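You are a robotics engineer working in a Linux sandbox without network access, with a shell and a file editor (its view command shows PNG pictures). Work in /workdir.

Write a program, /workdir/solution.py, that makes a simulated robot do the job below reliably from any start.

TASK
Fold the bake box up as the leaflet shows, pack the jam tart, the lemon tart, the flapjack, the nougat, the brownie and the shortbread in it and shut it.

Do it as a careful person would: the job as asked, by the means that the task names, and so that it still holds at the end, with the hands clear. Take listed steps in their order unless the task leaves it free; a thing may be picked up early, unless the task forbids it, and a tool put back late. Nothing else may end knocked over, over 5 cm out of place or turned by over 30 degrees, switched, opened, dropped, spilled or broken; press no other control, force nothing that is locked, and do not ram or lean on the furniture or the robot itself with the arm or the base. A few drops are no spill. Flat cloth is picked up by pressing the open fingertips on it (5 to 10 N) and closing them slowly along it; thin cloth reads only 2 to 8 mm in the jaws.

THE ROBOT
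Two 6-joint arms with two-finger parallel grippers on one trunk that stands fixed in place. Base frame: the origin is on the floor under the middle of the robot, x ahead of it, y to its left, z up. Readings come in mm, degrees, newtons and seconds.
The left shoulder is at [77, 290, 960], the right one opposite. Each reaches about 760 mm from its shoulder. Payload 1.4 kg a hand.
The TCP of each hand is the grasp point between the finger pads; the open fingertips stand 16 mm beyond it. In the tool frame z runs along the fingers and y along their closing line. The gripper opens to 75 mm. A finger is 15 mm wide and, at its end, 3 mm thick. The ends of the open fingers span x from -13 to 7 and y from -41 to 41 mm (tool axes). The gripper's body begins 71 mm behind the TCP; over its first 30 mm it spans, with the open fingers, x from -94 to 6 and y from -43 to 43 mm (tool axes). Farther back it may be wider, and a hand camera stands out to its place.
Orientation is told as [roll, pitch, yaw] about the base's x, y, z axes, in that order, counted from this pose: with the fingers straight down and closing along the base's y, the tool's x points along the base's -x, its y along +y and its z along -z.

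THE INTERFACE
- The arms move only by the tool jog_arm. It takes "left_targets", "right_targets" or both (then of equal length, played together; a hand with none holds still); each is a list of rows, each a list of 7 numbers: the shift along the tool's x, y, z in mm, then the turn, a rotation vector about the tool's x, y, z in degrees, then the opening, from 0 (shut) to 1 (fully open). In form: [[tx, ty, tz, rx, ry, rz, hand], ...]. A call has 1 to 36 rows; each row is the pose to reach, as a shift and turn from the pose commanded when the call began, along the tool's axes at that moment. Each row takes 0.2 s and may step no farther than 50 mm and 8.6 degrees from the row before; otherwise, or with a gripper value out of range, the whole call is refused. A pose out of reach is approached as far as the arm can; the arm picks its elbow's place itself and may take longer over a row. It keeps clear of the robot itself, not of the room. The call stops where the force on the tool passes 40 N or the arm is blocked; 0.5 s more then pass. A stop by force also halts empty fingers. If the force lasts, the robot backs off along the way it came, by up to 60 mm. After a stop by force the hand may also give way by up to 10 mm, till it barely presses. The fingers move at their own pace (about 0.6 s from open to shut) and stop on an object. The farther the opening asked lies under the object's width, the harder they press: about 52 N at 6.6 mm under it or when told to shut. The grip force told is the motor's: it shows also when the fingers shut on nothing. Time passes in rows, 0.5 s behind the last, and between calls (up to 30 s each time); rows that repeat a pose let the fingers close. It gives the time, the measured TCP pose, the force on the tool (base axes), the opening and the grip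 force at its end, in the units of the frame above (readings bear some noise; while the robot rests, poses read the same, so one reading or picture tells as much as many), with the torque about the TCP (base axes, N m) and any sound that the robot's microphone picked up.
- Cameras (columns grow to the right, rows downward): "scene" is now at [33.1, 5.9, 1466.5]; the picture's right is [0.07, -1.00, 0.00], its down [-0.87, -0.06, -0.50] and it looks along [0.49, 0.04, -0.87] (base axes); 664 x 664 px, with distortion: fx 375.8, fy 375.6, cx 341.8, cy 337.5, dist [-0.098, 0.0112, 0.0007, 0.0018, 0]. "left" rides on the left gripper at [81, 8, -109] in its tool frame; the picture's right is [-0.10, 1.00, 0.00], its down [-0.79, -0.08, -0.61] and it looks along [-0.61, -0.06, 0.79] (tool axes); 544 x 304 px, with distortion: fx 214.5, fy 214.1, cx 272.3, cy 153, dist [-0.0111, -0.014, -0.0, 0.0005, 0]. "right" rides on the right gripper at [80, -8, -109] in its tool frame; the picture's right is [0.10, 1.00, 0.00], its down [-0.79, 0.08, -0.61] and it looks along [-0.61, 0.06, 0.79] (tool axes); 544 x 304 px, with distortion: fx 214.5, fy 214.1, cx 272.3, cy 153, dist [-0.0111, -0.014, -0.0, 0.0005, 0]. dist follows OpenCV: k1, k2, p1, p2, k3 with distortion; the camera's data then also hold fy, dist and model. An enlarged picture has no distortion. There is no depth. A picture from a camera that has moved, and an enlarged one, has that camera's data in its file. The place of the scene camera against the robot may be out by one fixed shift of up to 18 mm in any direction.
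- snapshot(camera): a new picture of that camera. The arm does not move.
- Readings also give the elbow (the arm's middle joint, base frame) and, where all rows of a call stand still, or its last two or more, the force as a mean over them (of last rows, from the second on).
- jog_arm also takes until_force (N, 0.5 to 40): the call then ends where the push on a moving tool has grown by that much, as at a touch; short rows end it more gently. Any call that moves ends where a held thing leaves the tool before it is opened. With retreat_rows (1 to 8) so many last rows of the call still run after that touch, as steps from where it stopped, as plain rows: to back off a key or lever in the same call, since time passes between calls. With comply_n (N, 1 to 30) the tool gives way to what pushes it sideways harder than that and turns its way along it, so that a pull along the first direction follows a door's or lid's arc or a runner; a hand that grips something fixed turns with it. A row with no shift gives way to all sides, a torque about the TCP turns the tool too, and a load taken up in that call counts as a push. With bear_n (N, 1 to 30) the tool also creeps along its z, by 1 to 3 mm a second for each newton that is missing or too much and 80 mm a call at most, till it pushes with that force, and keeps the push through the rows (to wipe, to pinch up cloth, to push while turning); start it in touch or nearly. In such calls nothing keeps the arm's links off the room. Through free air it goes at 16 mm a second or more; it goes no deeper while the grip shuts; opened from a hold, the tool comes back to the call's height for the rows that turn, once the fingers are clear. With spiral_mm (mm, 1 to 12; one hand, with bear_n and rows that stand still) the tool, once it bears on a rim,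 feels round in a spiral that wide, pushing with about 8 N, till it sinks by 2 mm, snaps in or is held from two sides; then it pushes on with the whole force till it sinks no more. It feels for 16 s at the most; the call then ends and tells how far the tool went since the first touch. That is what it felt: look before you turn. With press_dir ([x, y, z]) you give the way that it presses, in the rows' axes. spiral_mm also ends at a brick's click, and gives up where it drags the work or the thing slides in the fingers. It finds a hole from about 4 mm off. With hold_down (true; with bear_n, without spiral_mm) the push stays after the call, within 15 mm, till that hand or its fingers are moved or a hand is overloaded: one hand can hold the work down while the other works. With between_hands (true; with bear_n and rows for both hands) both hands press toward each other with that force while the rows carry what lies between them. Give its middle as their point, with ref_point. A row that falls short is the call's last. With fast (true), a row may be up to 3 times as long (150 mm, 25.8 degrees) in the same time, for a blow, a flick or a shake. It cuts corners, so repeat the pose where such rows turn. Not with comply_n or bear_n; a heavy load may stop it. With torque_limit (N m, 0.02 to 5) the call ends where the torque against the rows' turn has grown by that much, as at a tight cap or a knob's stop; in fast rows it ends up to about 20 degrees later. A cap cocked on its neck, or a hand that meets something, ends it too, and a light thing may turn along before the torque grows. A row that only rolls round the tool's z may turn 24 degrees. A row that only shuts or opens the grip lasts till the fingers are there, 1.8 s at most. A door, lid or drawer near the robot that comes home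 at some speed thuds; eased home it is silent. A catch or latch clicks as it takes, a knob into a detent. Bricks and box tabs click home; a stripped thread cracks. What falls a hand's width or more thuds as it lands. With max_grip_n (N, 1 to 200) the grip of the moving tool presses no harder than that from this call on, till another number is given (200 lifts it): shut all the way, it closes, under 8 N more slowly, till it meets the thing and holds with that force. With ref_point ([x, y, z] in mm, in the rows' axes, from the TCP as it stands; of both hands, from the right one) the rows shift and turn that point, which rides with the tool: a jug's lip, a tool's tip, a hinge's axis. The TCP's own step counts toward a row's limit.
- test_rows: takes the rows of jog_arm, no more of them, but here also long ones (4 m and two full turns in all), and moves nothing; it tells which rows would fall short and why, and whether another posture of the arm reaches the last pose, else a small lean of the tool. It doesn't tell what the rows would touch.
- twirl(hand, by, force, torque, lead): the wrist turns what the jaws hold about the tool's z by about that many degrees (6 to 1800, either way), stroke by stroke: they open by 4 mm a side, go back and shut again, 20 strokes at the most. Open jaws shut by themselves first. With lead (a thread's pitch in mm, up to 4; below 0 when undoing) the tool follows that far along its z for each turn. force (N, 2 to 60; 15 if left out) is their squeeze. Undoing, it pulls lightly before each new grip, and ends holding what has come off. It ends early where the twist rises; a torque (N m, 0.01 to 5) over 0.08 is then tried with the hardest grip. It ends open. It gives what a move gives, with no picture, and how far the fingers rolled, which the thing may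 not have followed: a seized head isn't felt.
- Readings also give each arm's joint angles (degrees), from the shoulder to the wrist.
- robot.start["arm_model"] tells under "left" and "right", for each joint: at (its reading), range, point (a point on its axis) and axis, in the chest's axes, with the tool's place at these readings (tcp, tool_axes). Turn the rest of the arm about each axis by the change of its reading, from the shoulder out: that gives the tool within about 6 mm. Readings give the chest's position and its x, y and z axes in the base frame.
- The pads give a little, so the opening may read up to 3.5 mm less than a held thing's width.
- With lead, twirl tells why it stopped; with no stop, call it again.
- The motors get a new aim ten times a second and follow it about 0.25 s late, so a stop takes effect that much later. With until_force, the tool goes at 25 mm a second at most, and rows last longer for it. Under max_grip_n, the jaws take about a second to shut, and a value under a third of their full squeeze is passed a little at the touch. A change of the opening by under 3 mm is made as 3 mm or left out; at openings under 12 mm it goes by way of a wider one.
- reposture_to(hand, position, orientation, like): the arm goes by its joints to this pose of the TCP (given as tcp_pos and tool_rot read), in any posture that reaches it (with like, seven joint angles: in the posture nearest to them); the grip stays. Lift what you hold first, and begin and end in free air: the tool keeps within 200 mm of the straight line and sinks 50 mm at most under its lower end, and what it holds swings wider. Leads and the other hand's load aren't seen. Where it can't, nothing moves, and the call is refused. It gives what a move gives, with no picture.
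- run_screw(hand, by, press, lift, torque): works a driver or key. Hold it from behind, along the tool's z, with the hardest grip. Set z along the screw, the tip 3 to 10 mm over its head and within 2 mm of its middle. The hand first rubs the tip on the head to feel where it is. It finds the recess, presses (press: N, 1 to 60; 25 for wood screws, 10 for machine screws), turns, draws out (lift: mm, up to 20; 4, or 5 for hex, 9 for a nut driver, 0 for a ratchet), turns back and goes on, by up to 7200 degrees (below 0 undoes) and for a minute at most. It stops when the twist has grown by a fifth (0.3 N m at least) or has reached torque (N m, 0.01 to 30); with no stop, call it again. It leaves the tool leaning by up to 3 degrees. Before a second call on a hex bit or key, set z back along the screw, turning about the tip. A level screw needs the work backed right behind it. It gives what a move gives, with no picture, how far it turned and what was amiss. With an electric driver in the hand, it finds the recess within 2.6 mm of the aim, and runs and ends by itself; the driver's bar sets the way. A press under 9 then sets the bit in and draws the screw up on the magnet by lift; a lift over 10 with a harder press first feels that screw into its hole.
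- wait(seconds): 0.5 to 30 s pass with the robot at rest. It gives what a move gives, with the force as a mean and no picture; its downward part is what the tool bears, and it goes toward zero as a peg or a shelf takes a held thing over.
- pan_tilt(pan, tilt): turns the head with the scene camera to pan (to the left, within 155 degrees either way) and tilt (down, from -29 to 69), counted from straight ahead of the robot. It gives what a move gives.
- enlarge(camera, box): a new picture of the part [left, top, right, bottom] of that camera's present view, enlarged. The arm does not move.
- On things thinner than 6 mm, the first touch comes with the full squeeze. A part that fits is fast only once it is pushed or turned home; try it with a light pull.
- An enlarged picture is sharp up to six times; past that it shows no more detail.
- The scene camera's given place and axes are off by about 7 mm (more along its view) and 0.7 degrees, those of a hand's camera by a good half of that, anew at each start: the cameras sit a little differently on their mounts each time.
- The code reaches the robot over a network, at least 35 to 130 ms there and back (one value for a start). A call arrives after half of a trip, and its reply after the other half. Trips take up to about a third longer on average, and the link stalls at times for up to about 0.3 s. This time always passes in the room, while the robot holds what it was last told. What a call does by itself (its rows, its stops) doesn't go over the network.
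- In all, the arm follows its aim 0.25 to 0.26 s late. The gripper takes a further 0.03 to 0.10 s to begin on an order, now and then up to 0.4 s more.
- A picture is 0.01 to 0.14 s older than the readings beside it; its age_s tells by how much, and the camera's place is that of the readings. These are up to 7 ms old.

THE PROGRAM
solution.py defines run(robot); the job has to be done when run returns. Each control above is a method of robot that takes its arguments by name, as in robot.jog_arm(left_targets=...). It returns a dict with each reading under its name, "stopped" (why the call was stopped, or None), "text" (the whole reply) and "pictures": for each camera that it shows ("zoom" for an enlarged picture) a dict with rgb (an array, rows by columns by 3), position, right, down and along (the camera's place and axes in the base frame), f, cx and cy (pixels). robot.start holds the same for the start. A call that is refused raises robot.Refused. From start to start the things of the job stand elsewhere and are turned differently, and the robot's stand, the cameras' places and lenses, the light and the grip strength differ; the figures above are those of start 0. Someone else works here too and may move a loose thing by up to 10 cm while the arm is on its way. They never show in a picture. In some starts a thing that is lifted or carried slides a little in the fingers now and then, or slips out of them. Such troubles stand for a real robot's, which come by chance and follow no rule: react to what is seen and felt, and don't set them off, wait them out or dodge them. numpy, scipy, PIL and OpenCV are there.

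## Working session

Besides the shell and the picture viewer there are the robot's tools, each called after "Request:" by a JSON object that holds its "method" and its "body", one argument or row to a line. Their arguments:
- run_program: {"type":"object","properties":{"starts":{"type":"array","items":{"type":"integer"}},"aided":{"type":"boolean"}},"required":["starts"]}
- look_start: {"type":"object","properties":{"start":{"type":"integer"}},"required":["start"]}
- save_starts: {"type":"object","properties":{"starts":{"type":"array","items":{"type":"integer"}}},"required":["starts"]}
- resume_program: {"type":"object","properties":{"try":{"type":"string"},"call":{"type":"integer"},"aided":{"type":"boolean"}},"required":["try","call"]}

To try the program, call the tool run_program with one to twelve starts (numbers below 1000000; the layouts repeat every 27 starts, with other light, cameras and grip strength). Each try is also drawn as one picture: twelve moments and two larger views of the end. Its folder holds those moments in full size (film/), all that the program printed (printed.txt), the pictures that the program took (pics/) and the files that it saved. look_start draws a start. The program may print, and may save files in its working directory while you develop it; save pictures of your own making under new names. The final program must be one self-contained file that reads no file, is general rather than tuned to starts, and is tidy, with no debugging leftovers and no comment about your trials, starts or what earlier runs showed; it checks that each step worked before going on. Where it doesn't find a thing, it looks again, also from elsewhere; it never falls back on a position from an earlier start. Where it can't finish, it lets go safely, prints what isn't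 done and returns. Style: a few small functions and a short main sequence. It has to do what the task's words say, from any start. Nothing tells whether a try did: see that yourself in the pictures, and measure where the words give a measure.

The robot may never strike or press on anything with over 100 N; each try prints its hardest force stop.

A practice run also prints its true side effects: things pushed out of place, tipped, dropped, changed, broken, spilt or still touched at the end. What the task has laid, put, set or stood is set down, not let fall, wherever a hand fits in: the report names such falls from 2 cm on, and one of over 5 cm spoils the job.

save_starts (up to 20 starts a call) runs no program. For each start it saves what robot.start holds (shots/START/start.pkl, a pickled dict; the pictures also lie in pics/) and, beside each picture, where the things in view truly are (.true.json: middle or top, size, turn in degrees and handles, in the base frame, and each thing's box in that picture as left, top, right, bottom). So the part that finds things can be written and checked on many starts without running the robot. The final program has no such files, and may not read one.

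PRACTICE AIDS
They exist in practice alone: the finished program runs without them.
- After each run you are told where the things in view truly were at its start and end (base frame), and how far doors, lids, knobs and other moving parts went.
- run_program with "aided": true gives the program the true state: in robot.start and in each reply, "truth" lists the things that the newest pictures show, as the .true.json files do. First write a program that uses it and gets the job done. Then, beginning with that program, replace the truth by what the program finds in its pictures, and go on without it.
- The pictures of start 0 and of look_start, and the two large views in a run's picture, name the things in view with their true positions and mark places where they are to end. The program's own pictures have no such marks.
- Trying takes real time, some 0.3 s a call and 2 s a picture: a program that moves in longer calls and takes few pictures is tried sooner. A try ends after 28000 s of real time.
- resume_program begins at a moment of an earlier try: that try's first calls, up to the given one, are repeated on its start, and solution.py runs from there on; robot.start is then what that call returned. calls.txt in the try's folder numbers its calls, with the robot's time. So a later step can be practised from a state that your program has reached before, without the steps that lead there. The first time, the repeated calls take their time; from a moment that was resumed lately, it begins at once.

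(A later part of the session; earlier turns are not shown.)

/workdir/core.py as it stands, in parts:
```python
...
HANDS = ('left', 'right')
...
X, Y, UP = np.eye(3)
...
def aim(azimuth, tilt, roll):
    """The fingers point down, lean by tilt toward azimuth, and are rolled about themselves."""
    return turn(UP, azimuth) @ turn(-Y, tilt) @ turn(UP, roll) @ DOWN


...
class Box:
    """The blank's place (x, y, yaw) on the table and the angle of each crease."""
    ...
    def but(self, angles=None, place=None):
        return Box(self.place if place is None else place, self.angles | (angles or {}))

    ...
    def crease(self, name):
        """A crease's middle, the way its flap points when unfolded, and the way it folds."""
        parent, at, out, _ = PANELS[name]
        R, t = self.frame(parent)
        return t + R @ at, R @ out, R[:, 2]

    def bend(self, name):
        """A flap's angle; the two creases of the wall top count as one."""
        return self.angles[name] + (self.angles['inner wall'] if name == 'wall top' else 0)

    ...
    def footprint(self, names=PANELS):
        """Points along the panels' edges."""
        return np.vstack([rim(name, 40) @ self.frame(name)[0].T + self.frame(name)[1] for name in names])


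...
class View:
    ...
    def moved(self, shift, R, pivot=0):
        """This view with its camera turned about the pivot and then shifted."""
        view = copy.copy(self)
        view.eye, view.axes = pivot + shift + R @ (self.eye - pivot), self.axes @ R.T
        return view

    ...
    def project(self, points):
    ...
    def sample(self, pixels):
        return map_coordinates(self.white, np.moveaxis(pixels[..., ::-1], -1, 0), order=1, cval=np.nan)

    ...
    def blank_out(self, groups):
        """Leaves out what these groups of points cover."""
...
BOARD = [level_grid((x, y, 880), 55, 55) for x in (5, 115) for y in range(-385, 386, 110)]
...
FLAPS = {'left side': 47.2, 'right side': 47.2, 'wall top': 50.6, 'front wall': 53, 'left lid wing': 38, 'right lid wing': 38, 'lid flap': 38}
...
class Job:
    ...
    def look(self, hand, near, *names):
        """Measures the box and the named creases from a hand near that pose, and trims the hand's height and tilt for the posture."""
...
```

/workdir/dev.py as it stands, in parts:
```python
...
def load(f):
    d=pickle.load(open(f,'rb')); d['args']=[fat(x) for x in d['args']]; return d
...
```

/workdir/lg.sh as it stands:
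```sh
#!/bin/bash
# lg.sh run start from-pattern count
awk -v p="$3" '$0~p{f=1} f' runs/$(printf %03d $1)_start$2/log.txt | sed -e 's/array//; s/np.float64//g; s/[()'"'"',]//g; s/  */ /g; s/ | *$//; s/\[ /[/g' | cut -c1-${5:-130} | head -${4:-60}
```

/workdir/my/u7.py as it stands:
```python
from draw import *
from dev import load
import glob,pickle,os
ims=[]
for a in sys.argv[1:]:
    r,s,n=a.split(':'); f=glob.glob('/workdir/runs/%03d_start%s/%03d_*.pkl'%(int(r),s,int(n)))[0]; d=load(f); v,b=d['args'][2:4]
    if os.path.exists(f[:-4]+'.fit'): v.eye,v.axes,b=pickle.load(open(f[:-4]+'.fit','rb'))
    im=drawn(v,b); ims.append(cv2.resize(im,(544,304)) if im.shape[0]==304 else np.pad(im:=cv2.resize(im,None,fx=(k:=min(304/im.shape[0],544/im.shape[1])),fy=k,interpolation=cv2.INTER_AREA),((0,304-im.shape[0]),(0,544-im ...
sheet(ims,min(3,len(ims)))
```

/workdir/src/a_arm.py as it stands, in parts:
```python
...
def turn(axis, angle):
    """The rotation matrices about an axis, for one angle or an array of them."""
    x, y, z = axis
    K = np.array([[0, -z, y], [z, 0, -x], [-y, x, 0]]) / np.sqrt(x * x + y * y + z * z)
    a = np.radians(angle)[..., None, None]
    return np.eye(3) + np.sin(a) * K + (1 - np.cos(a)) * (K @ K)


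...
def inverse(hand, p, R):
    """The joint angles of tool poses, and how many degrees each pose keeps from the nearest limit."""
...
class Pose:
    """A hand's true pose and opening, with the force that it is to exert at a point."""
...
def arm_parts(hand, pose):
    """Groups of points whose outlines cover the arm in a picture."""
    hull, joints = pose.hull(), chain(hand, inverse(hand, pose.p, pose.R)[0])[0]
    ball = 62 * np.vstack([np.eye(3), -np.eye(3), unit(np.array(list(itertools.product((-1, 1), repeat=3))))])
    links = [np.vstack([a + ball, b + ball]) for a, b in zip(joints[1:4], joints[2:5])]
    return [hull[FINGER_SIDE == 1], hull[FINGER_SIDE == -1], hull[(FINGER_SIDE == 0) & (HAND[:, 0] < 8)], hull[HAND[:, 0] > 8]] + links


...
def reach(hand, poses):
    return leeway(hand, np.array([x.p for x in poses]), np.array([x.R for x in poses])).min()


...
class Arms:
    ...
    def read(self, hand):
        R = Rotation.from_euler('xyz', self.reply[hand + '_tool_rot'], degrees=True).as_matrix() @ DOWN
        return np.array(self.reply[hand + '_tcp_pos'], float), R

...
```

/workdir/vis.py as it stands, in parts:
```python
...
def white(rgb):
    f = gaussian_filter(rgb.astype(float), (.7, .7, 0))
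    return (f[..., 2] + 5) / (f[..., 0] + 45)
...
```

```bash
cd /workdir; ./lg.sh 65 32 '== fold_ear right front' 42 120; echo; ./lg.sh 65 32 '== fold_flap .*wall top' 50 120
```

```text
677 #250 == fold_flap wall top 36
692 #253 plan 24 left -1 0 16 None
697 #256 look34 0.83 [8 0 -1] z-0.1 t0.5 WT=3
711 #260 stroke 18.9/18.5 chord 66.4 | WT 26 IW 15 g 64.8 f 9
718 #264 look35 0.86 [8 1 -1] z-0.6 t0.6 WT=7 | WT 9 IW -1 
732 #268 stroke 20.8/18.8 chord 66.9 | WT 34 IW 14 [416 177 -9 0] g 62.9 f 8
738 #272 look36 0.85 [8 0 -1] z-0.6 t0.5 WT=13 | WT 14 IW -1 
751 #276 STOP stopped in row 17 left hand: the held thing left the tool; the commanded pose is now the | WT 23 [417 184 
755 #278 stroke 21.2/19.7 chord 61.7 | g 53.2 f 0
762 #282 look37 0.85 [8 1 -2] z-0.3 t0.5 WT=26
776 #286 stroke 24.5/23.6 chord 54.7 | WT 80 IW 12 g 46.2 f 0
783 #290 look38 0.88 [8 1 -1] z-0.4 t0.5 WT=41 | WT 41 IW 1 
783 #290 == raise_front
783 #290 plan 2 -> 11 [20. 40. 0.] left left side 1 0
793 #294 look39 0.78 [6 -1 -2] z1.6 t0.7
804 #297 slid | LS 90 [433 222 -10 1] g 2.7 f 9
810 #301 look40 0.76 [7 0 -1] z1.1 t0.6 | LS 87 
810 #301 plan -10 -> 14 [20. 0. 20.] left left side -1 0
825 #305 look41 0.74 [6 0 -1] z0.4 t0.4
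835 #308 slid | LS 89 [449 221 10 1] g 1.9 f 59
841 #312 look42 0.80 [7 -2 -1] z0.5 t0.6 | LS 87 
841 #312 plan 14 right -1 24 50 35 15 270 30
857 #316 look43 0.98 [9 -1 -1] z-1.2 t0.3
870 #321 look44 0.76 [8 2 -2] z0.1 t0.5 FW=4 WT=36
880 #323 pinched | g 2.4 f 30
893 #335 carried | LFE 84 WT 30 IW -4 FW 67 LS 80 [440 225 4 0] g 2.7 f 32
901 #339 look45 0.85 [7 0 -1] z-0.9 t0.5 FW=38 WT=29 | LFE 77 WT 33 IW -1 FW 36 RS 83 [442 223 5 0] 
901 #339 == square_side left side
918 #342 plan 25 left left side -1 0 None | RFE -19 
925 #345 look46 0.91 [7 -2 -1] z-0.1 t0.7 LS=77
932 #347 squared | LFE 89 FW 33 LS 92 [445 223 5 0] g 2.7 f 14
934 #348 == square_side right side | LFE 81 LS 87 
934 #348 plan 25 left right side 1 0 None
939 #351 look47 0.92 [9 2 0] z-1.1 t0.4 RS=85
946 #353 squared | RFE -24 RS 92 [443 223 6 1] g 2.7 f 14
948 #354 == roll_front
948 #354 plan -29 -> 25 [-20. 0. -10.] left left side -1 0
955 #357 look48 0.79 [5 -3 -1] z0.6 t0.5
965 #360 slid | LFE 83 FW 31 LS 89 [415 224 -4 1] g 2.4 f 22
971 #364 look49 0.71 [7 -2 -2] z1.4 t0.7 | LFE 80 LS 87 
971 #364 plan -15 -> 25 [0. -100. -10.] left left side -1 0
976 #367 look50 0.79 [7 -1 -1] z0.8 t0.7
987 #370 slid | LFE 84 LS 89 [414 126 -13 0] g 2.7 f 9
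993 #374 look51 0.77 [6 0 -1] z1.0 t0.6 | LFE 80 LS 87 
993 #374 plan 25 right -1 0 16 40 160 330 0
1005 #378 look52 0.99 [5 0 -2] z0.0 t0.4
1018 #383 look53 0.86 [5 0 -1] z-0.9 t0.1
1030 #392 rolled | LFE 87 WT 58 IW 4 FW 76 [413 128 -14 0] g 50.2 f 30
1034 #393 down | LFE 91 WT 100 IW 15 FW 52 g 48.6 f 29
1041 #394 squeezed | LFE 88 FW 47 g 48.3 f 57
```

```bash
cd /workdir; ls runs/065_start32 | head -5; ls runs/065_start32 | tail -8; head -c 600 runs/065_start32/calls.txt; grep -n "==" runs/065_start32/log.txt | cut -c1-80
```

```text
000_blank.pkl
001_look.pkl
002_look.pkl
003_look.pkl
004_look.pkl
062_look.pkl
calls.txt
film
film.png
log.txt
pics
printed.txt
solution.py
1 3.2 s jog_arm
2 4.0 s reposture_to
3 6.0 s jog_arm
4 6.8 s reposture_to
5 7.9 s pan_tilt
6 8.0 s snapshot
7 15.2 s jog_arm
8 16.2 s wait
9 16.3 s snapshot
10 19.6 s jog_arm
11 20.7 s wait
12 20.8 s snapshot
13 23.9 s jog_arm
14 24.9 s wait
15 25.0 s snapshot
16 28.3 s jog_arm
17 29.4 s wait
18 29.4 s snapshot
19 34.1 s jog_arm
20 40.8 s jog_arm
21 41.8 s wait
22 41.9 s snapshot
23 44.5 s jog_arm
24 45.5 s wait
25 45.6 s snapshot
26 48.7 s jog_arm
27 49.8 s wait
28 49.8 s snapshot
29 53.2 s jog_arm
30 54.2 s wait
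31 54.3 s snapshot
32 60.2 s jog_arm
33 68.8 s snapshot
34 74.7 s jog_arm
35 75.1:  0 #0 == get_ready () |  [499 241 -39   0] 
3: 60 #33 == fold_flap ('right side', 85) |   
22:236 #97 == fold_flap ('left side', 85) |   
37:376 #151 == fold_ear ('left back ear',) |   
43:424 #167 == fold_ear ('right front ear',) |   
53:508 #196 == fold_ear ('left front ear',) |   
65:617 #232 == fold_ear ('right back ear',) |   
71:677 #250 == fold_flap ('wall top', 36) |   
83:783 #290 == raise_front () |   
98:901 #339 == square_side ('left side',) |   
102:934 #348 == square_side ('right side',) | LFE 81 LS 87  
106:948 #354 == roll_front () |   
123:1059 #404 == roll_front () |   
132:1129 #433 == roll_front () |   
141:1191 #462 == roll_front () |   
```

```bash
cd /workdir; sed -n 37,71p runs/065_start32/log.txt | sed -e 's/array//; s/np.float64//g; s/[()'"'"',]//g; s/  */ /g; s/ | *$//; s/\[ /[/g' | cut -c1-120; echo ---33; ./lg.sh 65 33 '== raise_front' 30 130; echo ---37;  ./lg.sh 65 37 '== fold_ear' 60 130
```

```text
376 #151 == fold_ear left back ear
376 #151 plan 20 left 180 0.6 120 12 -40 -115 120 30
391 #155 look17 0.91 [8 0 0] z-3.0 t0.5
402 #160 look18 0.89 [10 2 -1] z0.1 t0.7 LBE=-11
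418 #163 swept | LS 80 LBE 147 
424 #167 look19 0.87 [10 0 -1] z-0.4 t0.5 LBE=87 | LBE 87 
424 #167 == fold_ear right front ear
442 #170 plan -10 -> 18 [0. -80. 20.] left left side 1 0
448 #173 look20 0.96 [8 -1 -1] z0.5 t0.2
458 #176 slid | LS 89 [442 212 -21 1] g 2.7 f 8
464 #180 look21 0.80 [8 -2 -1] z0.4 t0.6 | LS 87 
464 #180 plan 18 right 120 0 180 24 -40 160 90 0
473 #184 look22 0.93 [8 0 -1] z0.6 t0.2
485 #189 look23 0.97 [6 0 -1] z1.0 t0.2 RFE=-39
501 #192 swept | RFE -5 
508 #196 look24 0.94 [6 1 -1] z-0.3 t0.3 RFE=93
508 #196 == fold_ear left front ear
524 #199 plan 11 -> 18 [-20. -40. 10.] left left side 1 0
530 #202 look25 0.75 [8 -1 -1] z0.3 t0.5
540 #205 slid | LS 90 [420 175 -11 1] g 2.4 f 20
546 #209 look26 0.72 [7 0 -1] z0.7 t0.7 | LS 87 
546 #209 plan 18 right 0 1 180 12 -40 160 330 0
557 #213 look27 0.94 [7 1 -1] z-0.2 t0.6
570 #218 look28 0.80 [5 3 0] z-1.0 t1.1 LFE=-12
587 #221 swept | LFE 117 LS 90 
594 #225 look29 0.84 [6 0 0] z-0.1 t0.5 LFE=70 | LFE 69 LS 87 
610 #228 swept | LFE 130 LS 89 
617 #232 look30 0.77 [3 2 0] z-0.9 t0.5 LFE=79 | LFE 77 LS 87 
617 #232 == fold_ear right back ear
633 #235 plan 18 left 180 0 180 12 -40 -115 90 30
640 #238 look31 0.84 [8 -1 -1] z-0.9 t0.4
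652 #243 look32 1.00 [8 2 -1] z-0.8 t0.4 RBE=-40
670 #246 swept | RS 85 RBE 160 [416 179 -9 0] 
677 #250 look33 0.98 [7 2 -1] z-0.4 t0.1 RBE=97 | RBE 96 
677 #250 == fold_flap wall top 36
---33
877 #336 == raise_front
877 #336 plan 1 -> 13 [40. -20. 0.] left left side -1 0
888 #339 look51 0.91 [-8 1 1] z-0.2 t0.2
899 #342 slid | [465 172 3 0] g 2.8 f 9
905 #346 look52 0.91 [-8 1 0] z-0.7 t0.3
905 #346 plan 13 right -1 24 50 35 15 90 0
922 #350 look53 0.75 [-8 -2 -1] z-0.7 t0.8
934 #355 look54 0.72 [-9 1 -1] z-0.2 t0.2 FW=1 WT=53
943 #357 pinched | FW 1 IW 3 g 2.2 f 33
957 #369 carried | BW 7 FW 3 WT 80 IW 6 [454 184 -5 7] g 3.1 f 33
960 #370 STOP stopped in row 10 left hand: the force on the tool passed its limit at 56 N the reading | BW 0 FW 1 WT 49 IW 5 [456 
960 #370 TROUBLE the right arm was stopped: stopped in row 10 left hand: the force on the tool passed its limit at 56 N the readin
976 #381 survey55 0.83 [-8 -1 0] z0.0 t0.0 FW=-2 WT=56 | [458 184 -4 0] 
976 #381 == raise_front
976 #381 plan 10 right -1 36 0 35 15 90 0
994 #384 look56 0.75 [-8 -1 0] z-0.5 t0.4
1007 #389 look57 0.80 [-8 0 0] z-0.3 t0.1 FW=5 WT=50
1016 #391 pinched | WT 47 g 2.2 f 33
1031 #403 carried | BW 6 FW 3 WT 78 IW 7 [447 199 -14 7] g 3.4 f 33
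1039 #407 look58 0.75 [-8 1 0] z-1.3 t0.2 FW=2 WT=50 | BW 0 FW 1 WT 49 IW 5 [450 198 -12 0] 
1039 #407 TROUBLE the front wall does not stay folded
1058 #416 survey59 0.84 [-8 -1 0] z0.0 t0.0 FW=-3 WT=57
1058 #416 == raise_front
1058 #416 plan 3 -> 18 [20. -100. -50.] left left side 1 0
1078 #419 look60 0.74 [-8 1 0] z0.0 t0.2
1088 #422 slid | [471 103 -62 1] g 2.8 f 10
1094 #426 look61 0.97 [-6 3 0] z0.3 t0.1
1094 #426 plan 16 right -1 -12 -50 0 40 330 30
1104 #430 look62 0.98 [-8 0 0] z-3.3 t0.7
1116 #435 look63 0.85 [-10 -1 0] z0.9 t0.2 FW=1 WT=51
---37
361 #152 == fold_ear left back ear
361 #152 plan 24 left 180 0.6 0 0 40 -115 30 30
378 #156 look18 0.64 [-5 -1 -1] z-2.1 t0.4
378 #156 TROUBLE the box is not where it was
387 #163 survey19 0.82 [-5 -4 -1] z0.0 t0.0 LBE=-11
387 #163 == fold_ear left back ear
387 #163 plan 24 left 180 0.6 0 0 40 -115 30 30
397 #166 look20 0.62 [-4 -2 0] z-1.2 t0.3
397 #166 TROUBLE the box is not where it was
406 #173 survey21 0.82 [-5 -4 0] z0.0 t0.0 LBE=-11
406 #173 == fold_ear left back ear
406 #173 plan 24 left 180 0.6 0 0 40 -115 30 30
416 #176 look22 0.62 [-5 -1 0] z-1.4 t0.3
416 #176 TROUBLE the box is not where it was
424 #183 survey23 0.82 [-5 -4 -1] z0.0 t0.0 LBE=-11
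424 #183 == fold_ear left back ear
424 #183 plan 24 left 180 0.6 0 0 40 -115 30 30
435 #186 look24 0.61 [-4 -2 0] z-1.4 t0.2
435 #186 TROUBLE the box is not where it was
443 #189 END {LFE: -8 LS: 85 IW: 0 WT: 0 FW: 0 LBE: -9 RFE: -12 LLW: 0 LID: 0 LF: 0 BW: 0 RLW: 0 RBE: -12 RS: 87}
```

```bash
cd /workdir/my; cat draw.py; python3 u7.py 65:32:23 65:32:24 65:32:32 65:37:18 65:37:19 65:28:62 65:27:16 65:27:46 65:27:55
```

```text
import sys; sys.path.insert(0,'/workdir')
from core import *
np.set_printoptions(precision=1, suppress=True, linewidth=200)
def drawn(view,box,k=1,names=PANELS):
    im=view.picture['rgb'][...,::-1].copy(); im[np.isnan(view.white)]//=2
    im=cv2.resize(im,None,fx=k,fy=k,interpolation=cv2.INTER_CUBIC); B=Borders(view,box,names); d=B.find(view,1.5)[1]
    for q,g in zip(B.pixels,d):
        if np.isfinite(g): cv2.circle(im,tuple(int(round(v)) for v in (q+.5)*k-.5),1,(0,200,0) if g>.04 else (0,0,255),-1)
    return im
def sheet(ims,c,f='/workdir/my/v.jpg'):
    ims=ims+[ims[0]*0]*(-len(ims)%c); cv2.imwrite(f,np.vstack([np.hstack(ims[i:i+c]) for i in range(0,len(ims),c)]),[cv2.IMWRITE_JPEG_QUALITY,90])
```

View /workdir/my/v.jpg

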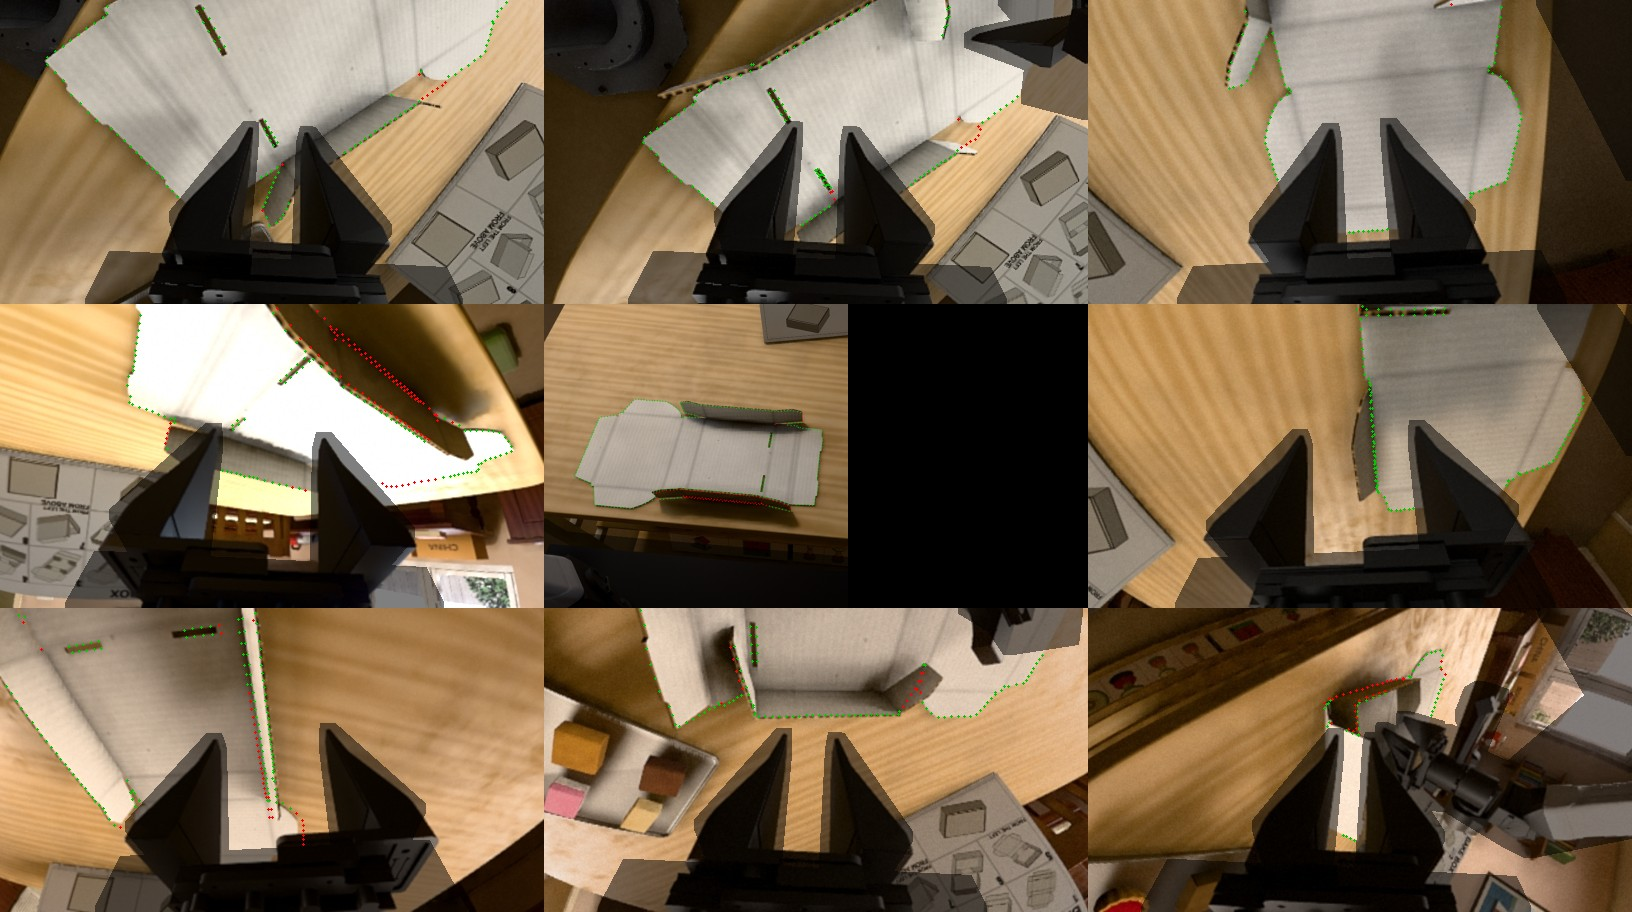

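```bash
cd /workdir; grep -B3 "STOP.*limit" runs/065_start{37,38,50,53,27,28,32,36}/log.txt | cut -c10-150 | head -30; echo ---38; ./lg.sh 65 38 '== raise_front' 28 110; echo ---50; tail -22 runs/065_start50/log.txt | cut -c1-110
```

```text
start37/log.txt-105 #46   look3 0.99 [-5 -3  0] z0.3 t0.5 LS=2 |   
start37/log.txt-118 #50   stroke 20.0/21.8 chord 64.1 | LS 42  g 62.2 f 9
start37/log.txt-124 #54   look4 0.99 [-6 -3  0] z0.0 t0.6 LS=14 | LS 18  
start37/log.txt:128 #56 STOP stopped in row 9 (left hand): the force on the tool passed its limit at 40 N (the readings |   g 74.5 f 0

start36/log.txt-164 #70 == fold_flap ('left side', 85) |   
start36/log.txt-164 #70 plan 24 left (1, 0, -30) None |   
start36/log.txt-171 #73   look6 0.99 [ 6 -5 -1] z1.6 t0.4 LS=4 |   
start36/log.txt:182 #77 STOP stopped in row 18 (left hand): the force on the tool passed its limit at 40 N (the reading | LS 15 [377 187 -71 

start36/log.txt-190 #86 == fold_flap ('left side', 85) |   
start36/log.txt-190 #86 plan 23 left (1, 0, 0) None |   
start36/log.txt-196 #89   look8 0.97 [ 5 -6 -1] z-0.0 t0.3 LS=17 |   
start36/log.txt:207 #93 STOP stopped in row 16 (left hand): the force on the tool passed its limit at 40 N (the reading | LS 34 [379 182 -71 
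---38
766 #282 == raise_front
766 #282 plan -1 -> 18 [-60. 20. -20.] left right side 1 0
776 #285 look38 0.88 [4 -3 -1] z-2.4 t0.7
786 #288 slid | [339 156 -29 0] g 2.4 f 23
792 #292 look39 0.95 [2 -3 0] z-0.8 t0.9
792 #292 plan 7 -> 14 [20. -60. 0.] left right side 1 0
800 #295 look40 0.91 [1 -1 0] z-1.4 t0.7
810 #298 slid | [360 98 -29 0] g 2.4 f 26
817 #302 look41 0.99 [1 -1 0] z-1.5 t0.6
817 #302 plan 13 right -1 -12 -50 0 15 300 30
834 #306 look42 0.84 [-1 -3 0] z-0.6 t0.5
845 #311 look43 0.90 [-3 0 0] z1.7 t1.0 FW=3 WT=56
856 #313 pinched | IW 2 WT 55 g 2.5 f 31
869 #325 carried | IW -8 WT 17 FW 84 RFE 89 LS 83 [362 98 -28 0] g 2.6 f 32
876 #329 look44 0.80 [-6 2 -1] z0.7 t0.6 FW=40 WT=49 | IW -1 WT 32 FW 46 RS 84 
876 #329 == square_side left side
892 #332 plan 23 left left side 1 15 None | RFE 82 
898 #335 look45 0.92 [-7 -1 -1] z0.3 t0.2 LS=68
905 #337 squared | LFE 89 LS 92 g 2.5 f 20
907 #338 == square_side right side | LFE 83 LS 86 
907 #338 plan 25 left right side 1 0 None
915 #341 look46 0.87 [2 -3 -1] z-2.4 t0.8 RS=86
922 #343 squared | RFE 88 RS 92 g 2.4 f 26
924 #344 == roll_front | RFE 84 RS 87 
924 #344 plan -1 -> 25 [20. 60. 20.] left right side 1 0
929 #347 look47 0.87 [1 -1 -1] z-1.6 t0.7
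939 #350 slid | [385 159 -9 1] g 2.4 f 23
945 #354 look48 0.82 [2 -2 0] z-2.0 t0.4
---50
246 #108 == fold_flap ('left side', 85) |   
246 #108 plan -5 -> 25 (array([ 20.,  20., -30.]), 'left', ('right side', -1, 15)) |   
254 #111   look14 0.99 [2 8 1] z-0.6 t0.8  |   
265 #114   slid |   g 2.1 f 0
270 #118   look15 0.11 [-12  31 -29] z-0.7 t1.0  |   
270 #118 TROUBLE the box is not where it was |   
278 #125   survey16 0.99 [1 5 0] z0.0 t0.0 LS=2 |   
278 #125 == fold_flap ('left side', 85) |   
278 #125 plan -5 -> 25 (array([ 40.,  60., -70.]), 'left', ('right side', -1, 15)) |   
286 #128   look17 0.99 [2 8 0] z-0.5 t0.7  |   
297 #131   slid |   g 2.1 f 0
303 #135   look18 0.00 [  6 104 -62] z0.0 t0.0  |   
303 #135 TROUBLE the box is not where it was |   
310 #142   survey19 0.17 [-54 -61 -90] z0.0 t0.0 LS=95 |   
310 #146   survey20 0.99 [1 5 0] z0.0 t0.0 LS=3 |   
310 #146 == fold_flap ('left side', 85) |   
310 #146 plan -5 -> 25 (array([ 40.,  60., -70.]), 'left', ('right side', -1, 15)) |   
321 #149   look21 0.99 [2 7 0] z-0.4 t0.8  |   
332 #152   slid |   g 2.1 f 0
338 #156   look22 0.13 [  5  26 -76] z-0.2 t0.2  |   
338 #156 TROUBLE the box is not where it was |   
346 #159 END {'LS': 0, 'LFE': 0, 'LBE': 1, 'FW': 0, 'WT': 0, 'BW': 0, 'IW': 0, 'LLW': 0, 'LF': 0, 'LID': 0, 'R
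```

```bash
cd /workdir; ./lg.sh 65 53 '== fold_flap ..left side' 22 110; ./lg.sh 65 53 '== square' 8 110; grep -h "swept" runs/065_*/log.txt | cut -c10-70 | tr '\n' ';' | sed 's/  */ /g; s/swept |//g'; echo; grep -h "over " runs/065_*/log.txt | cut -c12-100 | sed 's/  */ /g' | head -50
```

```text
192 #78 == fold_flap left side 85
192 #78 plan -10 -> 25 [40. 0. 10.] left right side 1 0
201 #81 look7 0.97 [-1 -1 0] z-0.1 t0.5
212 #84 slid | RS 89 [371 242 -6 0] g 2.9 f 8
219 #88 look8 0.93 [3 0 0] z-1.0 t0.3 | RS 86 
219 #88 plan 17 left 1 0 0 None
228 #91 look9 0.98 [-1 -1 0] z-0.8 t0.8 LS=-3
242 #95 stroke 16.6/21.8 chord 61.9 | LS 37 g 55.2 f 4
249 #99 look10 1.00 [-1 -1 0] z-1.2 t0.7 LS=9 | LS 15 
262 #103 stroke 15.2/22.4 chord 56.6 | LS 66 g 47.7 f 5
270 #107 look11 0.98 [5 -2 1] z1.0 t0.7 LS=21 | LS 34 
283 #113 look12 0.96 [-2 -1 0] z-0.1 t0.7 LS=36
297 #118 over 20.6 [-3.5 2.4 16.5] | LS 126 g 20.0 f 0
304 #122 look13 0.90 [-13 1 0] z-2.8 t1.2 LS=84 | LS 68 [374 242 -6 0] 
321 #127 over 37.8 [-3.3 0.2 20.3] | LS 107 [394 242 -6 0] g 38.7 f 2
328 #131 look14 0.61 [-75 -16 -2] z1.3 t1.3 LS=85 | LS 68 [419 239 -6 0] 
328 #131 TROUBLE the box is not where it was
335 #138 survey15 1.00 [0 -1 0] z0.0 t0.0 LS=68
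335 #138 == fold_flap left side 85
335 #138 plan 9 -> 23 [-40. 0. -50.] left right side -1 0
345 #141 look16 0.98 [3 -4 0] z-1.0 t0.2
356 #144 slid | RS 91 [390 234 -55 1] g 2.9 f 8
962 #362 == square_side left side
981 #365 plan 25 left left side -1 0 None | WT 37 
987 #368 look50 0.93 [1 0 0] z-0.6 t0.1 LS=60
994 #370 squared | LS 56 g 0.0 f 0
994 #370 TROUBLE the left side is not in the fingers
1003 #377 survey51 0.99 [2 0 0] z0.0 t0.0 LS=56
1003 #377 == square_side left side
1003 #377 plan 25 left left side -1 0 None
  LS 65 LBE 157 ;  LFE 121 LS 68 ;  LFE 136 LS 62 ;  RFE 129 RS 82 ;  FW 5 RS 86 RBE 77 [402 158 -17 5] ;  RBE 146 RS 83 ;  LS 87 LBE 156 ;  RFE 136 ;  LFE 149 LS 86 ;  FW 4 BW -4 LS 92 LBE 83 [418 240 -98 4] ;  LS 92 LBE 147 ;  LFE 129 LS 82 ;  RBE 111 ;  RS 78 RBE 120 ;  RBE 132 ;  RFE 119 RS 78 ;  RFE 149 RS 73 ;  LS 80 LBE 147 ;  RFE -5 ;  LFE 117 LS 90 ;  LFE 130 LS 89 ;  RS 85 RBE 160 [416 179 -9 0] ;  LS 88 LBE 156 ;  BW 2 FW -7 WT 2 IW 3 RFE 11 [422 222 -18 2] ;  LS 86 LFE 150 ;  RBE 150 RS 78 ;  LS 86 LBE 154 ;  RS 89 RFE 123 ;  RS 84 RFE 152 ;  RS 78 RBE 147 ;  LS 84 LFE 149 ;  LS 83 LBE 160 ;  RFE 128 RS 83 ;  RFE 138 RS 80 ;  RS 79 RBE 145 ;  LFE 138 LS 92 ;  LS 64 LBE 140 ;  RFE 135 RS 83 ;  RS 75 RBE 157 ;  LFE 131 LS 62 ;
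ver 23.3 [-0.6, -1.4, 18.3] | RS 126 [439 224 -24 0] g 23.2 f 0
ver 33.5 [3.9, -1.7, 23.9] | RFE -9 RS 139 RBE -9 [435 227 -24 0] g 34.5 f 4
ver 37.8 [4.9, -1.3, 21.5] | RFE -27 RS 148 RBE -28 g 39.0 f 4
over 28.9 [-1.3, 2.3, 18.0] | LS 130 g 28.5 f 0
ver 20.9 [-1.5, 0.7, 18.5] | LS 131 [405 234 -2 0] g 20.9 f 0
ver 37.8 [-2.6, 0.5, 24.8] | LS 123 g 37.4 f 0
ver 33.7 [-0.3, -0.7, 25.1] | LFE -16 LS 142 LBE -16 g 33.8 f 3
ver 37.2 [-1.3, -1.1, 26.0] | LFE -51 LS 153 LBE -51 g 36.7 f 2
over 21.7 [0.8, 0.3, 15.9] | RS 130 g 21.6 f 0
over 34.3 [2.9, -0.5, 24.5] | RFE -38 RBE -39 RS 152 g 33.8 f 5
 over 28.3 [-1.8, 1.5, 28.0] | LLW 147 [378 140 -2 0] g 27.0 f 0
ver 30.9 [2.0, 2.6, 28.3] | LFE -13 LS 141 LBE -13 g 31.7 f 4
ver 37.8 [3.4, 2.9, 26.6] | LFE -28 LS 146 LBE -28 g 37.2 f 2
over 21.0 [-0.1, -0.7, 17.1] | RS 132 g 20.9 f 0
over 34.9 [0.7, -2.3, 28.5] | RFE -24 RS 145 RBE -24 g 36.5 f 4
ver 25.3 [-0.1, -0.8, 17.6] | RS 134 g 25.4 f 0
ver 35.7 [-0.5, -0.5, 27.2] | RFE -38 RS 151 RBE -38 [451 282 -41 0] g 35.4 f 4
ver 37.8 [3.2, -2.2, 25.3] | RFE -76 RS 160 RBE -76 g 37.3 f 4
over 20.5 [-0.3, 0.5, 22.3] | LS 127 g 21.6 f 0
over 34.2 [1.5, 2.7, 28.9] | LFE -16 LS 142 LBE -16 g 34.6 f 4
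over 37.8 [0.3, 2.1, 27.7] | LFE -28 LS 146 LBE -28 g 37.8 f 2
ver 24.4 [-0.9, 0.1, 18.8] | LS 134 g 24.9 f 0
over 36.2 [1.0, -2.6, 26.5] | LS 145 LBE -25 LFE -25 [535 213 33 0] g 37.0 f 3
over 37.8 [0.5, -3.6, 27.2] | LS 153 LBE -54 LFE -54 g 38.1 f 2
over 21.9 [4.5, -1.2, 12.9] | RS 127 g 22.1 f 0
over 33.3 [2.0, -0.4, 25.3] | RBE -41 RS 152 RFE -41 g 34.2 f 4
ver 22.1 [-0.4, -0.4, 18.6] | RS 126 [376 184 -71 0] g 23.1 f 0
ver 34.3 [1.1, -1.3, 27.2] | RS 150 RFE -33 RBE -34 [376 185 -71 0] g 35.0 f 4
over 29.5 [-0.4, 0.3, 27.5] | LS 140 LFE -13 LBE -13 [378 185 -71 0] g 30.0 f 3
over 37.8 [-0.2, -0.5, 25.1] | LS 152 LFE -39 LBE -39 g 38.3 f 4
 over 30.5 [-3.3, 0.9, 28.7] | LLW 149 g 31.0 f 0
ver 21.2 [-2.3, -1.1, 16.6] | LS 133 g 19.6 f 1
ver 37.6 [-2.4, -0.2, 25.2] | LS 134 g 37.7 f 0
over 37.7 [-0.6, -0.8, 23.5] | LFE -22 LS 144 LBE -22 g 38.2 f 2
over 31.6 [2.0, -0.9, 26.0] | RFE -29 RBE -30 RS 149 g 31.9 f 4
ver 29.4 [2.6, -2.2, 25.0] | RFE -2 RS 135 RBE -2 [394 179 -37 0] g 29.8 f 4
ver 37.8 [2.6, -3.9, 22.1] | RFE -28 RS 147 RBE -28 g 38.9 f 3
over 26.0 [-0.8, 0.8, 19.1] | LS 133 [382 196 -68 0] g 25.5 f 0
over 32.9 [1.1, 1.2, 26.0] | LFE -14 LS 141 LBE -14 g 34.6 f 5
over 37.8 [0.2, 2.9, 25.6] | LFE -24 LS 144 LBE -24 g 37.7 f 4
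ver 21.5 [1.4, 0.0, 17.1] | RS 127 g 21.6 f 0
ver 23.7 [-0.5, 0.1, 20.2] | RS 130 g 23.5 f 0
ver 33.3 [2.9, -2.3, 21.4] | RFE -22 RS 146 RBE -22 [340 238 -16 0] g 34.5 f 5
over 20.6 [-3.5, 2.4, 16.5] | LS 126 g 20.0 f 0
over 37.8 [-3.3, 0.2, 20.3] | LS 107 [394 242 -6 0] g 38.7 f 2
over 32.4 [-1.0, 3.9, 25.0] | LS 121 [403 224 -52 0] g 33.0 f 2
over 34.2 [-0.8, 4.0, 25.2] | LS 121 [420 205 -51 0] g 34.8 f 1
over 33.1 [-2.5, 2.9, 25.4] | LS 102 [433 189 -47 0] g 32.6 f 0
over 27.4 [-2.9, 3.4, 15.5] | LS 125 [448 176 -47 0] g 26.6 f 0
```

```bash
cd /workdir/my; cat u1.out; cat > w1.py <<'E'
from draw import *
from dev import load
import glob,re
R=[]
for d in sorted(glob.glob('/workdir/runs/06[45]_*')):
    L=open(d+'/log.txt').read().split('\n')
    k=load(sorted(glob.glob(d+'/*look.pkl'))[0]); off=k['args'][1].place-k['true'][:3]; p0=k['true'][:3]
    for a,b in zip(L,L[1:]):
        m=re.search(r'look(\d+) ([\d.]+)',a); s=re.search(r'stroke ([\d.]+)/([\d.]+)',b)
        if m and s and float(m[2])>.85:
            k=load(d+'/%03d_look.pkl'%int(m[1])); view,prior,seen,box,pose,names=k['args']; n=names[0]
            true=Box(k['true'][:3],k['angles'])
            if true.bend(n)>25 or 'side' not in n: continue
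            pl=np.r_[(turn(UP,off[2])@(true.place-p0))[:2]+p0[:2]+off[:2],true.place[2]+off[2]]
            head=true.but(place=pl); c,out,_=box.crease(n)
            dev=(c-head.crease(n)[0])@out   # look puts the crease so much farther out than the head would
            Lg=FLAPS[n]; touch=float(s[1])-float(s[2])+Lg*(np.cos(np.radians(box.bend(n)))-np.cos(np.radians(true.bend(n))))
            R.append((int(d.split('start')[1]),dev,touch,touch+dev))
R=np.array(R); print(len(R),R.mean(0),R.std(0),np.corrcoef(R[:,1:].T)*10); print(np.percentile(R[:,2:],[0,5,25,50,75,95,100],axis=0).T)
E
python3 w1.py
```

```text
525 [49.3 60.5 68.  85.  94.4 97.8] [56.6 69.3 75.5 85.8 95.6 99. ]
[ 0.3  0.5  1.1  1.9  4.  18.6]
65 [26.2  0.8 -1.7 -0.8] [14.6  1.6  1.9  1.9] [[10.  -4.2  4.2]
 [-4.2 10.   6.5]
 [ 4.2  6.5 10. ]]
[[-7.7 -5.2 -2.8 -1.2 -0.3  0.8  2. ]
 [-5.2 -4.4 -2.  -0.8  0.5  1.7  3.4]]
```

```bash
cd /workdir/my; cat > w2.py <<'E'
from draw import *
import glob,re,pickle
for d in sorted(glob.glob('/workdir/runs/06[2345]_*')):
    last=None
    for f in sorted(glob.glob(d+'/*.pkl')):
        try: k=pickle.load(open(f,'rb'))
        except Exception as e: continue
        if last and 'food' in k:
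            for n,p in k['food'].items():
                if n in last['food'] and np.linalg.norm((p-last['food'][n])[:2])>8: print(f[14:],n,last['food'][n],p)
        last=k
E
python3 w2.py | cut -c1-150 | head -30; cd ..; for d in runs/06[45]_*; do awk -v d=$d '{ if (match($0,/\| .*\[ *[0-9]+ +[0-9]+ +-?[0-9]+ +[0-9]+\]/)) { s=$0; sub(/.*\| [^[]*\[/,"",s); split(s,a," "); if (x!="" && (a[1]-x)^2+(a[2]-y)^2>15^2 && $0!~/slid/) print d, x,y, substr($0,1,100); x=a[1]; y=a[2] } }' $d/log.txt; done | cut -c6-140 | sed 's/  */ /g' | head -30; cat runs/065_start30/printed.txt | head
```

```text
064_start4/027_look.pkl shortbread [ 457. -182.  752.   14.] [ 466. -196.  752.   43.]
064_start4/028_look.pkl brownie [ 386. -207.  754.   27.] [ 393. -232.  754.   26.]
064_start4/028_look.pkl shortbread [ 466. -196.  752.   43.] [ 472. -203.  752.   65.]
064_start4/029_look.pkl flapjack [ 410. -278.  753.   23.] [ 416. -292.  753.   27.]
064_start4/029_look.pkl nougat [ 482. -253.  754.   16.] [ 484. -266.  754.   17.]
064_start4/029_look.pkl brownie [ 393. -232.  754.   26.] [ 400. -259.  754.   27.]
064_start4/029_look.pkl shortbread [ 472. -203.  752.   65.] [ 479. -225.  752.   61.]
064_start4/030_look.pkl jam tart [ 435. -348.  752.   24.] [ 438. -356.  752.   29.]
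064_start4/030_look.pkl flapjack [ 416. -292.  753.   27.] [ 425. -319.  753.   28.]
064_start4/030_look.pkl nougat [ 484. -266.  754.   17.] [ 487. -282.  754.   15.]
064_start4/030_look.pkl brownie [ 400. -259.  754.   27.] [ 407. -286.  754.   28.]
064_start4/030_look.pkl shortbread [ 479. -225.  752.   61.] [ 491. -242.  752.   46.]
064_start4/031_look.pkl jam tart [ 438. -356.  752.   29.] [ 442. -371.  753.   29.]
064_start4/031_look.pkl flapjack [ 425. -319.  753.   28.] [ 428. -334.  753.   28.]
064_start4/031_look.pkl nougat [ 487. -282.  754.   15.] [ 490. -291.  754.   19.]
064_start4/031_look.pkl brownie [ 407. -286.  754.   28.] [ 410. -302.  754.   28.]
064_start4/031_look.pkl shortbread [ 491. -242.  752.   46.] [ 494. -255.  752.   31.]
064_start4/032_look.pkl flapjack [ 428. -334.  753.   28.] [ 419. -338.  753.   19.]
064_start4/032_look.pkl brownie [ 410. -302.  754.   28.] [ 396. -307.  754.   19.]
064_start4/033_look.pkl jam tart [ 437. -372.  752.   45.] [ 439. -384.  752.   50.]
064_start4/033_look.pkl lemon tart [ 506. -324.  752.   13.] [ 509. -339.  752.   19.]
064_start4/033_look.pkl flapjack [ 419. -338.  753.   19.] [ 418. -351.  753.   24.]
064_start4/033_look.pkl nougat [ 491. -291.  754.   18.] [ 490. -308.  754.   20.]
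064_start4/033_look.pkl brownie [ 396. -307.  754.   19.] [ 392. -322.  754.   23.]
064_start4/033_look.pkl shortbread [ 499. -253.  750.   28.] [ 500. -264.  750.   27.]
064_start4/036_look.pkl jam tart [ 440. -384.  752.   49.] [ 433. -369.  752.   50.]
064_start4/036_look.pkl lemon tart [ 509. -339.  752.   19.] [ 474. -356.  760.  -12.]
064_start4/036_look.pkl flapjack [ 419. -351.  753.   24.] [ 412. -337.  753.   25.]
064_start4/036_look.pkl nougat [ 490. -308.  754.   20.] [ 481. -324.  754.  -15.]
064_start4/036_look.pkl brownie [ 393. -322.  754.   24.] [ 386. -308.  754.   25.]
064_start18 372 191 455 #161 look18 0.72 [-2 3 1] z0.9 t0.3 RS=85 | RFE -32 RS 85 RBE -32 [366 177 -88 0] 
064_start2 414 203 265 #94 look9 0.86 [-1 2 0] z0.6 t0.5 RS=87 | RBE -37 RS 86 RFE -37 [431 212 16 0] 
064_start2 394 198 732 #244 look35 0.94 [-16 10 0] z1.8 t1.2 RBE=85 | RBE 85 RS 92 [377 212 -12 0] 
064_start21 326 142 238 #81 look7 0.88 [ 3 -5 0] z-0.9 t0.3 RS=86 | RFE -40 RS 86 RBE -40 [347 136 -20 0] 
064_start21 377 192 391 #142 look18 0.79 [15 -1 0] z1.1 t1.1 LS=56 | LFE -1 LS 76 LBE -1 [364 184 37 0] 
064_start24 344 216 542 #197 look24 0.80 [-8 14 0] z1.4 t1.6 RS=54 | RS 82 RFE -39 RBE -43 [361 210 -57 0] 
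065_start30 342 234 1012 #391 survey51 0.87 [16 -5 0] z0.0 t0.0 FW=72 WT=72 | RS 88 WT 69 BW -0 LS 89 [321 194 -14 
065_start33 465 172 957 #369 carried | BW 7 FW 3 WT 80 IW 6 [454 184 -5 7] g 3.1 f 33
065_start33 458 184 1031 #403 carried | BW 6 FW 3 WT 78 IW 7 [447 199 -14 7] g 3.4 f 33
065_start50 454 189 211 #91 look10 0.99 [1 9 1] z0.4 t0.6 | [468 182 -26 0] 
065_start53 374 242 321 #127 over 37.8 [-3.3, 0.2, 20.3] | LS 107 [394 242 -6 0] g 38.7 f 2
065_start53 394 242 328 #131 look14 0.61 [-75 -16 -2] z1.3 t1.3 LS=85 | LS 68 [419 239 -6 0] 
065_start53 390 234 383 #156 over 32.4 [-1.0, 3.9, 25.0] | LS 121 [403 224 -52 0] g 33.0 f 2
065_start53 433 189 437 #178 look21 0.99 [2 0 0] z-0.3 t0.3 LS=56 | LS 56 [446 181 -48 0] 
Not done from this step on: roll front (the box is not where it was)
```

```bash
cd /workdir; grep -h -E "rolled|down|squeezed|heard|plan.*right \(-?1, -?[0-9]+, -?(16|0)\) \(\(" runs/065_start38/log.txt runs/065_start36/log.txt | cut -c1-120 | sed 's/  */ /g'; grep -A3 "plan.*right (-1, 0, 16) ((" runs/065_start38/log.txt | cut -c1-100|head -5; for d in runs/06[34]_*; do echo $d; grep -h -E "rolled|down|squeezed|heard" $d/log.txt | cut -c1-120 | sed 's/  */ /g' | head -4; done | grep -B1 -E "rolled|down|squeezed|heard" | grep -v "^--"; ls start0/pics; ls my/*.png my/*.jpg pics | head -30
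```

```text
945 #354 plan 24 right (-1, 0, 16) ((-40, 160), 330, 0) | 
981 #372 rolled | WT 45 FW 91 LFE 94 RFE 93 g 49.7 f 30
985 #373 down | IW 12 WT 91 FW 68 LFE 88 RFE 88 g 49.8 f 30
992 #374 squeezed | WT 94 FW 63 g 49.6 f 50
995 #375 TROUBLE the inner wall does not go down | IW 0 WT 54 FW 51 LFE 84 
1010 #384 plan 25 right (-1, 0, 16) ((0, 100), 0, 0) | 
1046 #401 rolled | WT 67 FW 89 LFE 95 RFE 94 g 43.9 f 0
1050 #402 down | IW 3 WT 81 FW 17 LFE 81 RFE 82 g 38.3 f 7
1057 #403 squeezed | IW -3 WT 63 FW 44 g 6.8 f 34
1085 #419 plan 23 right (-1, 0, 16) ((40, 160), 30, 0) | 
1124 #436 rolled | IW 3 WT 91 FW 89 LFE 114 g 45.1 f 0
1128 #437 down | g 36.9 f 0
1134 #438 squeezed | g 0.0 f 39
1138 #439 TROUBLE the inner wall does not go down | WT 55 FW 52 LFE 84 
1152 #448 plan 24 right (-1, 0, 16) ((0, 100), 0, 0) | 
1189 #465 rolled | WT 94 FW 90 LFE 106 RFE 92 g 43.3 f 0
1193 #466 down | g 37.2 f 0
1200 #467 squeezed | LFE 104 RFE 90 g 0.0 f 39
1203 #468 TROUBLE the inner wall does not go down | WT 55 FW 52 LFE 84 
897 #344 plan 25 right (-1, 0, 16) ((40, 160), 330, 0) | 
933 #362 rolled | FW 85 WT 89 IW 25 g 43.9 f 1
937 #363 down | FW 88 WT 97 IW 40 g 39.9 f 15
943 #364 squeezed | FW 90 WT 72 IW 108 g 8.6 f 41
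 heard: click, click
945 #354 plan 24 right (-1, 0, 16) ((-40, 160), 330, 0) |   
957 #358   look49 0.95 [-3  0 -1] z0.3 t0.2  |   
969 #363   look50 0.79 [-2  0 -1] z0.7 t0.3  |   
981 #372   rolled | WT 45 FW 91 LFE 94 RFE 93  g 49.7 f 30
--
runs/064_start0
1015 #352 rolled | g 44.7 f 0
1019 #353 down | g 36.9 f 0
1025 #354 squeezed | g 0.0 f 40
1028 #355 TROUBLE the inner wall does not go down | 
runs/064_start2
1422 #469 rolled | LFE 76 FW 14 WT 53 RFE 79 g 44.0 f 0
1425 #470 down | LFE 78 FW 31 WT 61 IW 4 g 40.0 f 14
1432 #471 squeezed | LFE 89 FW 85 WT 6 IW -2 RFE 89 g 2.4 f 44
1434 #472 TROUBLE the inner wall does not go down | LFE 78 FW 45 WT 32 IW 2 
runs/064_start24
1272 #439 rolled | FW 90 WT 63 LFE 95 g 45.9 f 0
1276 #440 down | FW 72 WT 94 IW 13 LFE 89 LS 90 g 38.1 f 6
1283 #441 squeezed | WT 98 IW 7 g 0.0 f 40
1286 #442 TROUBLE the inner wall does not go down | FW 68 WT 67 IW 3 
000_left.json
000_left.png
000_right.json
000_right.png
000_scene.json
000_scene.png
my/m0.jpg
my/m1.jpg
my/m2.jpg
my/rect.png
my/v.jpg
my/v1.jpg

pics:
```

```bash
cd /workdir; cp -r src my/src_v5; cp dev.py my/dev_v5.py; cd my; cat > w3.py <<'E'
from draw import *
from dev import load
import pickle,glob
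T=pickle.load(open('true_065.pkl','rb'))[::6]+pickle.load(open('true_064.pkl','rb'))[::6]
P=np.array([Box(x['true'][:3],x['angles']).footprint() for x in T]).reshape(-1,3)
print(len(T),np.percentile(P,[1,10,50,90,99],axis=0))
head=load(glob.glob('/workdir/runs/065_start36/000_blank.pkl')[0])['args'][0]
W=np.ones(head.white.shape)
for hand in HANDS:
    v=load([x['fn'] for x in T if x['hand']==hand][0])['args'][0].in_tool; v.white=np.ones(v.white.shape)
    res=[]
    ps=[(x,y,z) for x in (160,230,300) for y in ((420,500,560) if hand=='left' else (-250,-330,-400)) for z in (1000,1060)]
    for p in ps:
      for az in (range(-60,1,15) if hand=='left' else range(30,91,15)):
        for tilt in (-20,-10,0,10):
            pose=Pose(p,aim(az,tilt,0),75); r=reach(hand,[pose])
            if r<10: continue
            w=v.moved(pose.p,pose.R); w.blank_out(arm_parts(hand,pose)[:3]+BOARD)
            px=w.project(P); c=np.isfinite(w.sample(px)).mean()
            head.white=W; head.blank_out(arm_parts(hand,pose)); h=np.isfinite(head.sample(head.project(P))).mean()
            res.append((c*100,h*100,*p,az,tilt,r,*inverse(hand,pose.p,pose.R)[0]))
    res=np.array(res); o=np.argsort(-(res[:,0]+res[:,1]-0.04*np.abs(res[:,-1])-.02*res[:,4])); print(hand); print(res[o[:7]].round().astype(int))
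E
python3 w3.py
```

```text
155 [[ 197.7 -119.1  740.9]
 [ 276.3   46.5  741.4]
 [ 415.3  216.3  741.4]
 [ 564.9  408.7  782.5]
 [ 693.7  517.   795.9]]
left
[[  85  100  300  420 1000    0   10   13   26   -1   97   75   -4   25]
 [  85  100  300  420 1000  -15   10   11   25   -1   96   77   -6   40]
 [  84  100  300  500 1000    0   10   11   39    9   86   77   -6   38]
 [  83  100  230  420 1000    0   10   10   34  -14  108   78   -6   33]
 [  82  100  230  500 1000    0   10   10   48   -2   98   78   -7   48]
 [  17  100  230  560 1000  -60  -20   13   38    1  101   75   20   98]
 [  12  100  160  560 1000  -45  -20   11   48   -4  106   77   20   93]]
right
[[  64  100  300 -330 1000   30   10   11   -6   -7  102   77    6  -35]
 [  62  100  300 -250 1000   30   10   13   12   -6  101   75    3  -17]
 [  60  100  300 -250 1000   60   10   10   13   -6  101   78    7  -46]
 [  46  100  300 -250 1000   45   10   12   13   -6  101   76    5  -32]]
```

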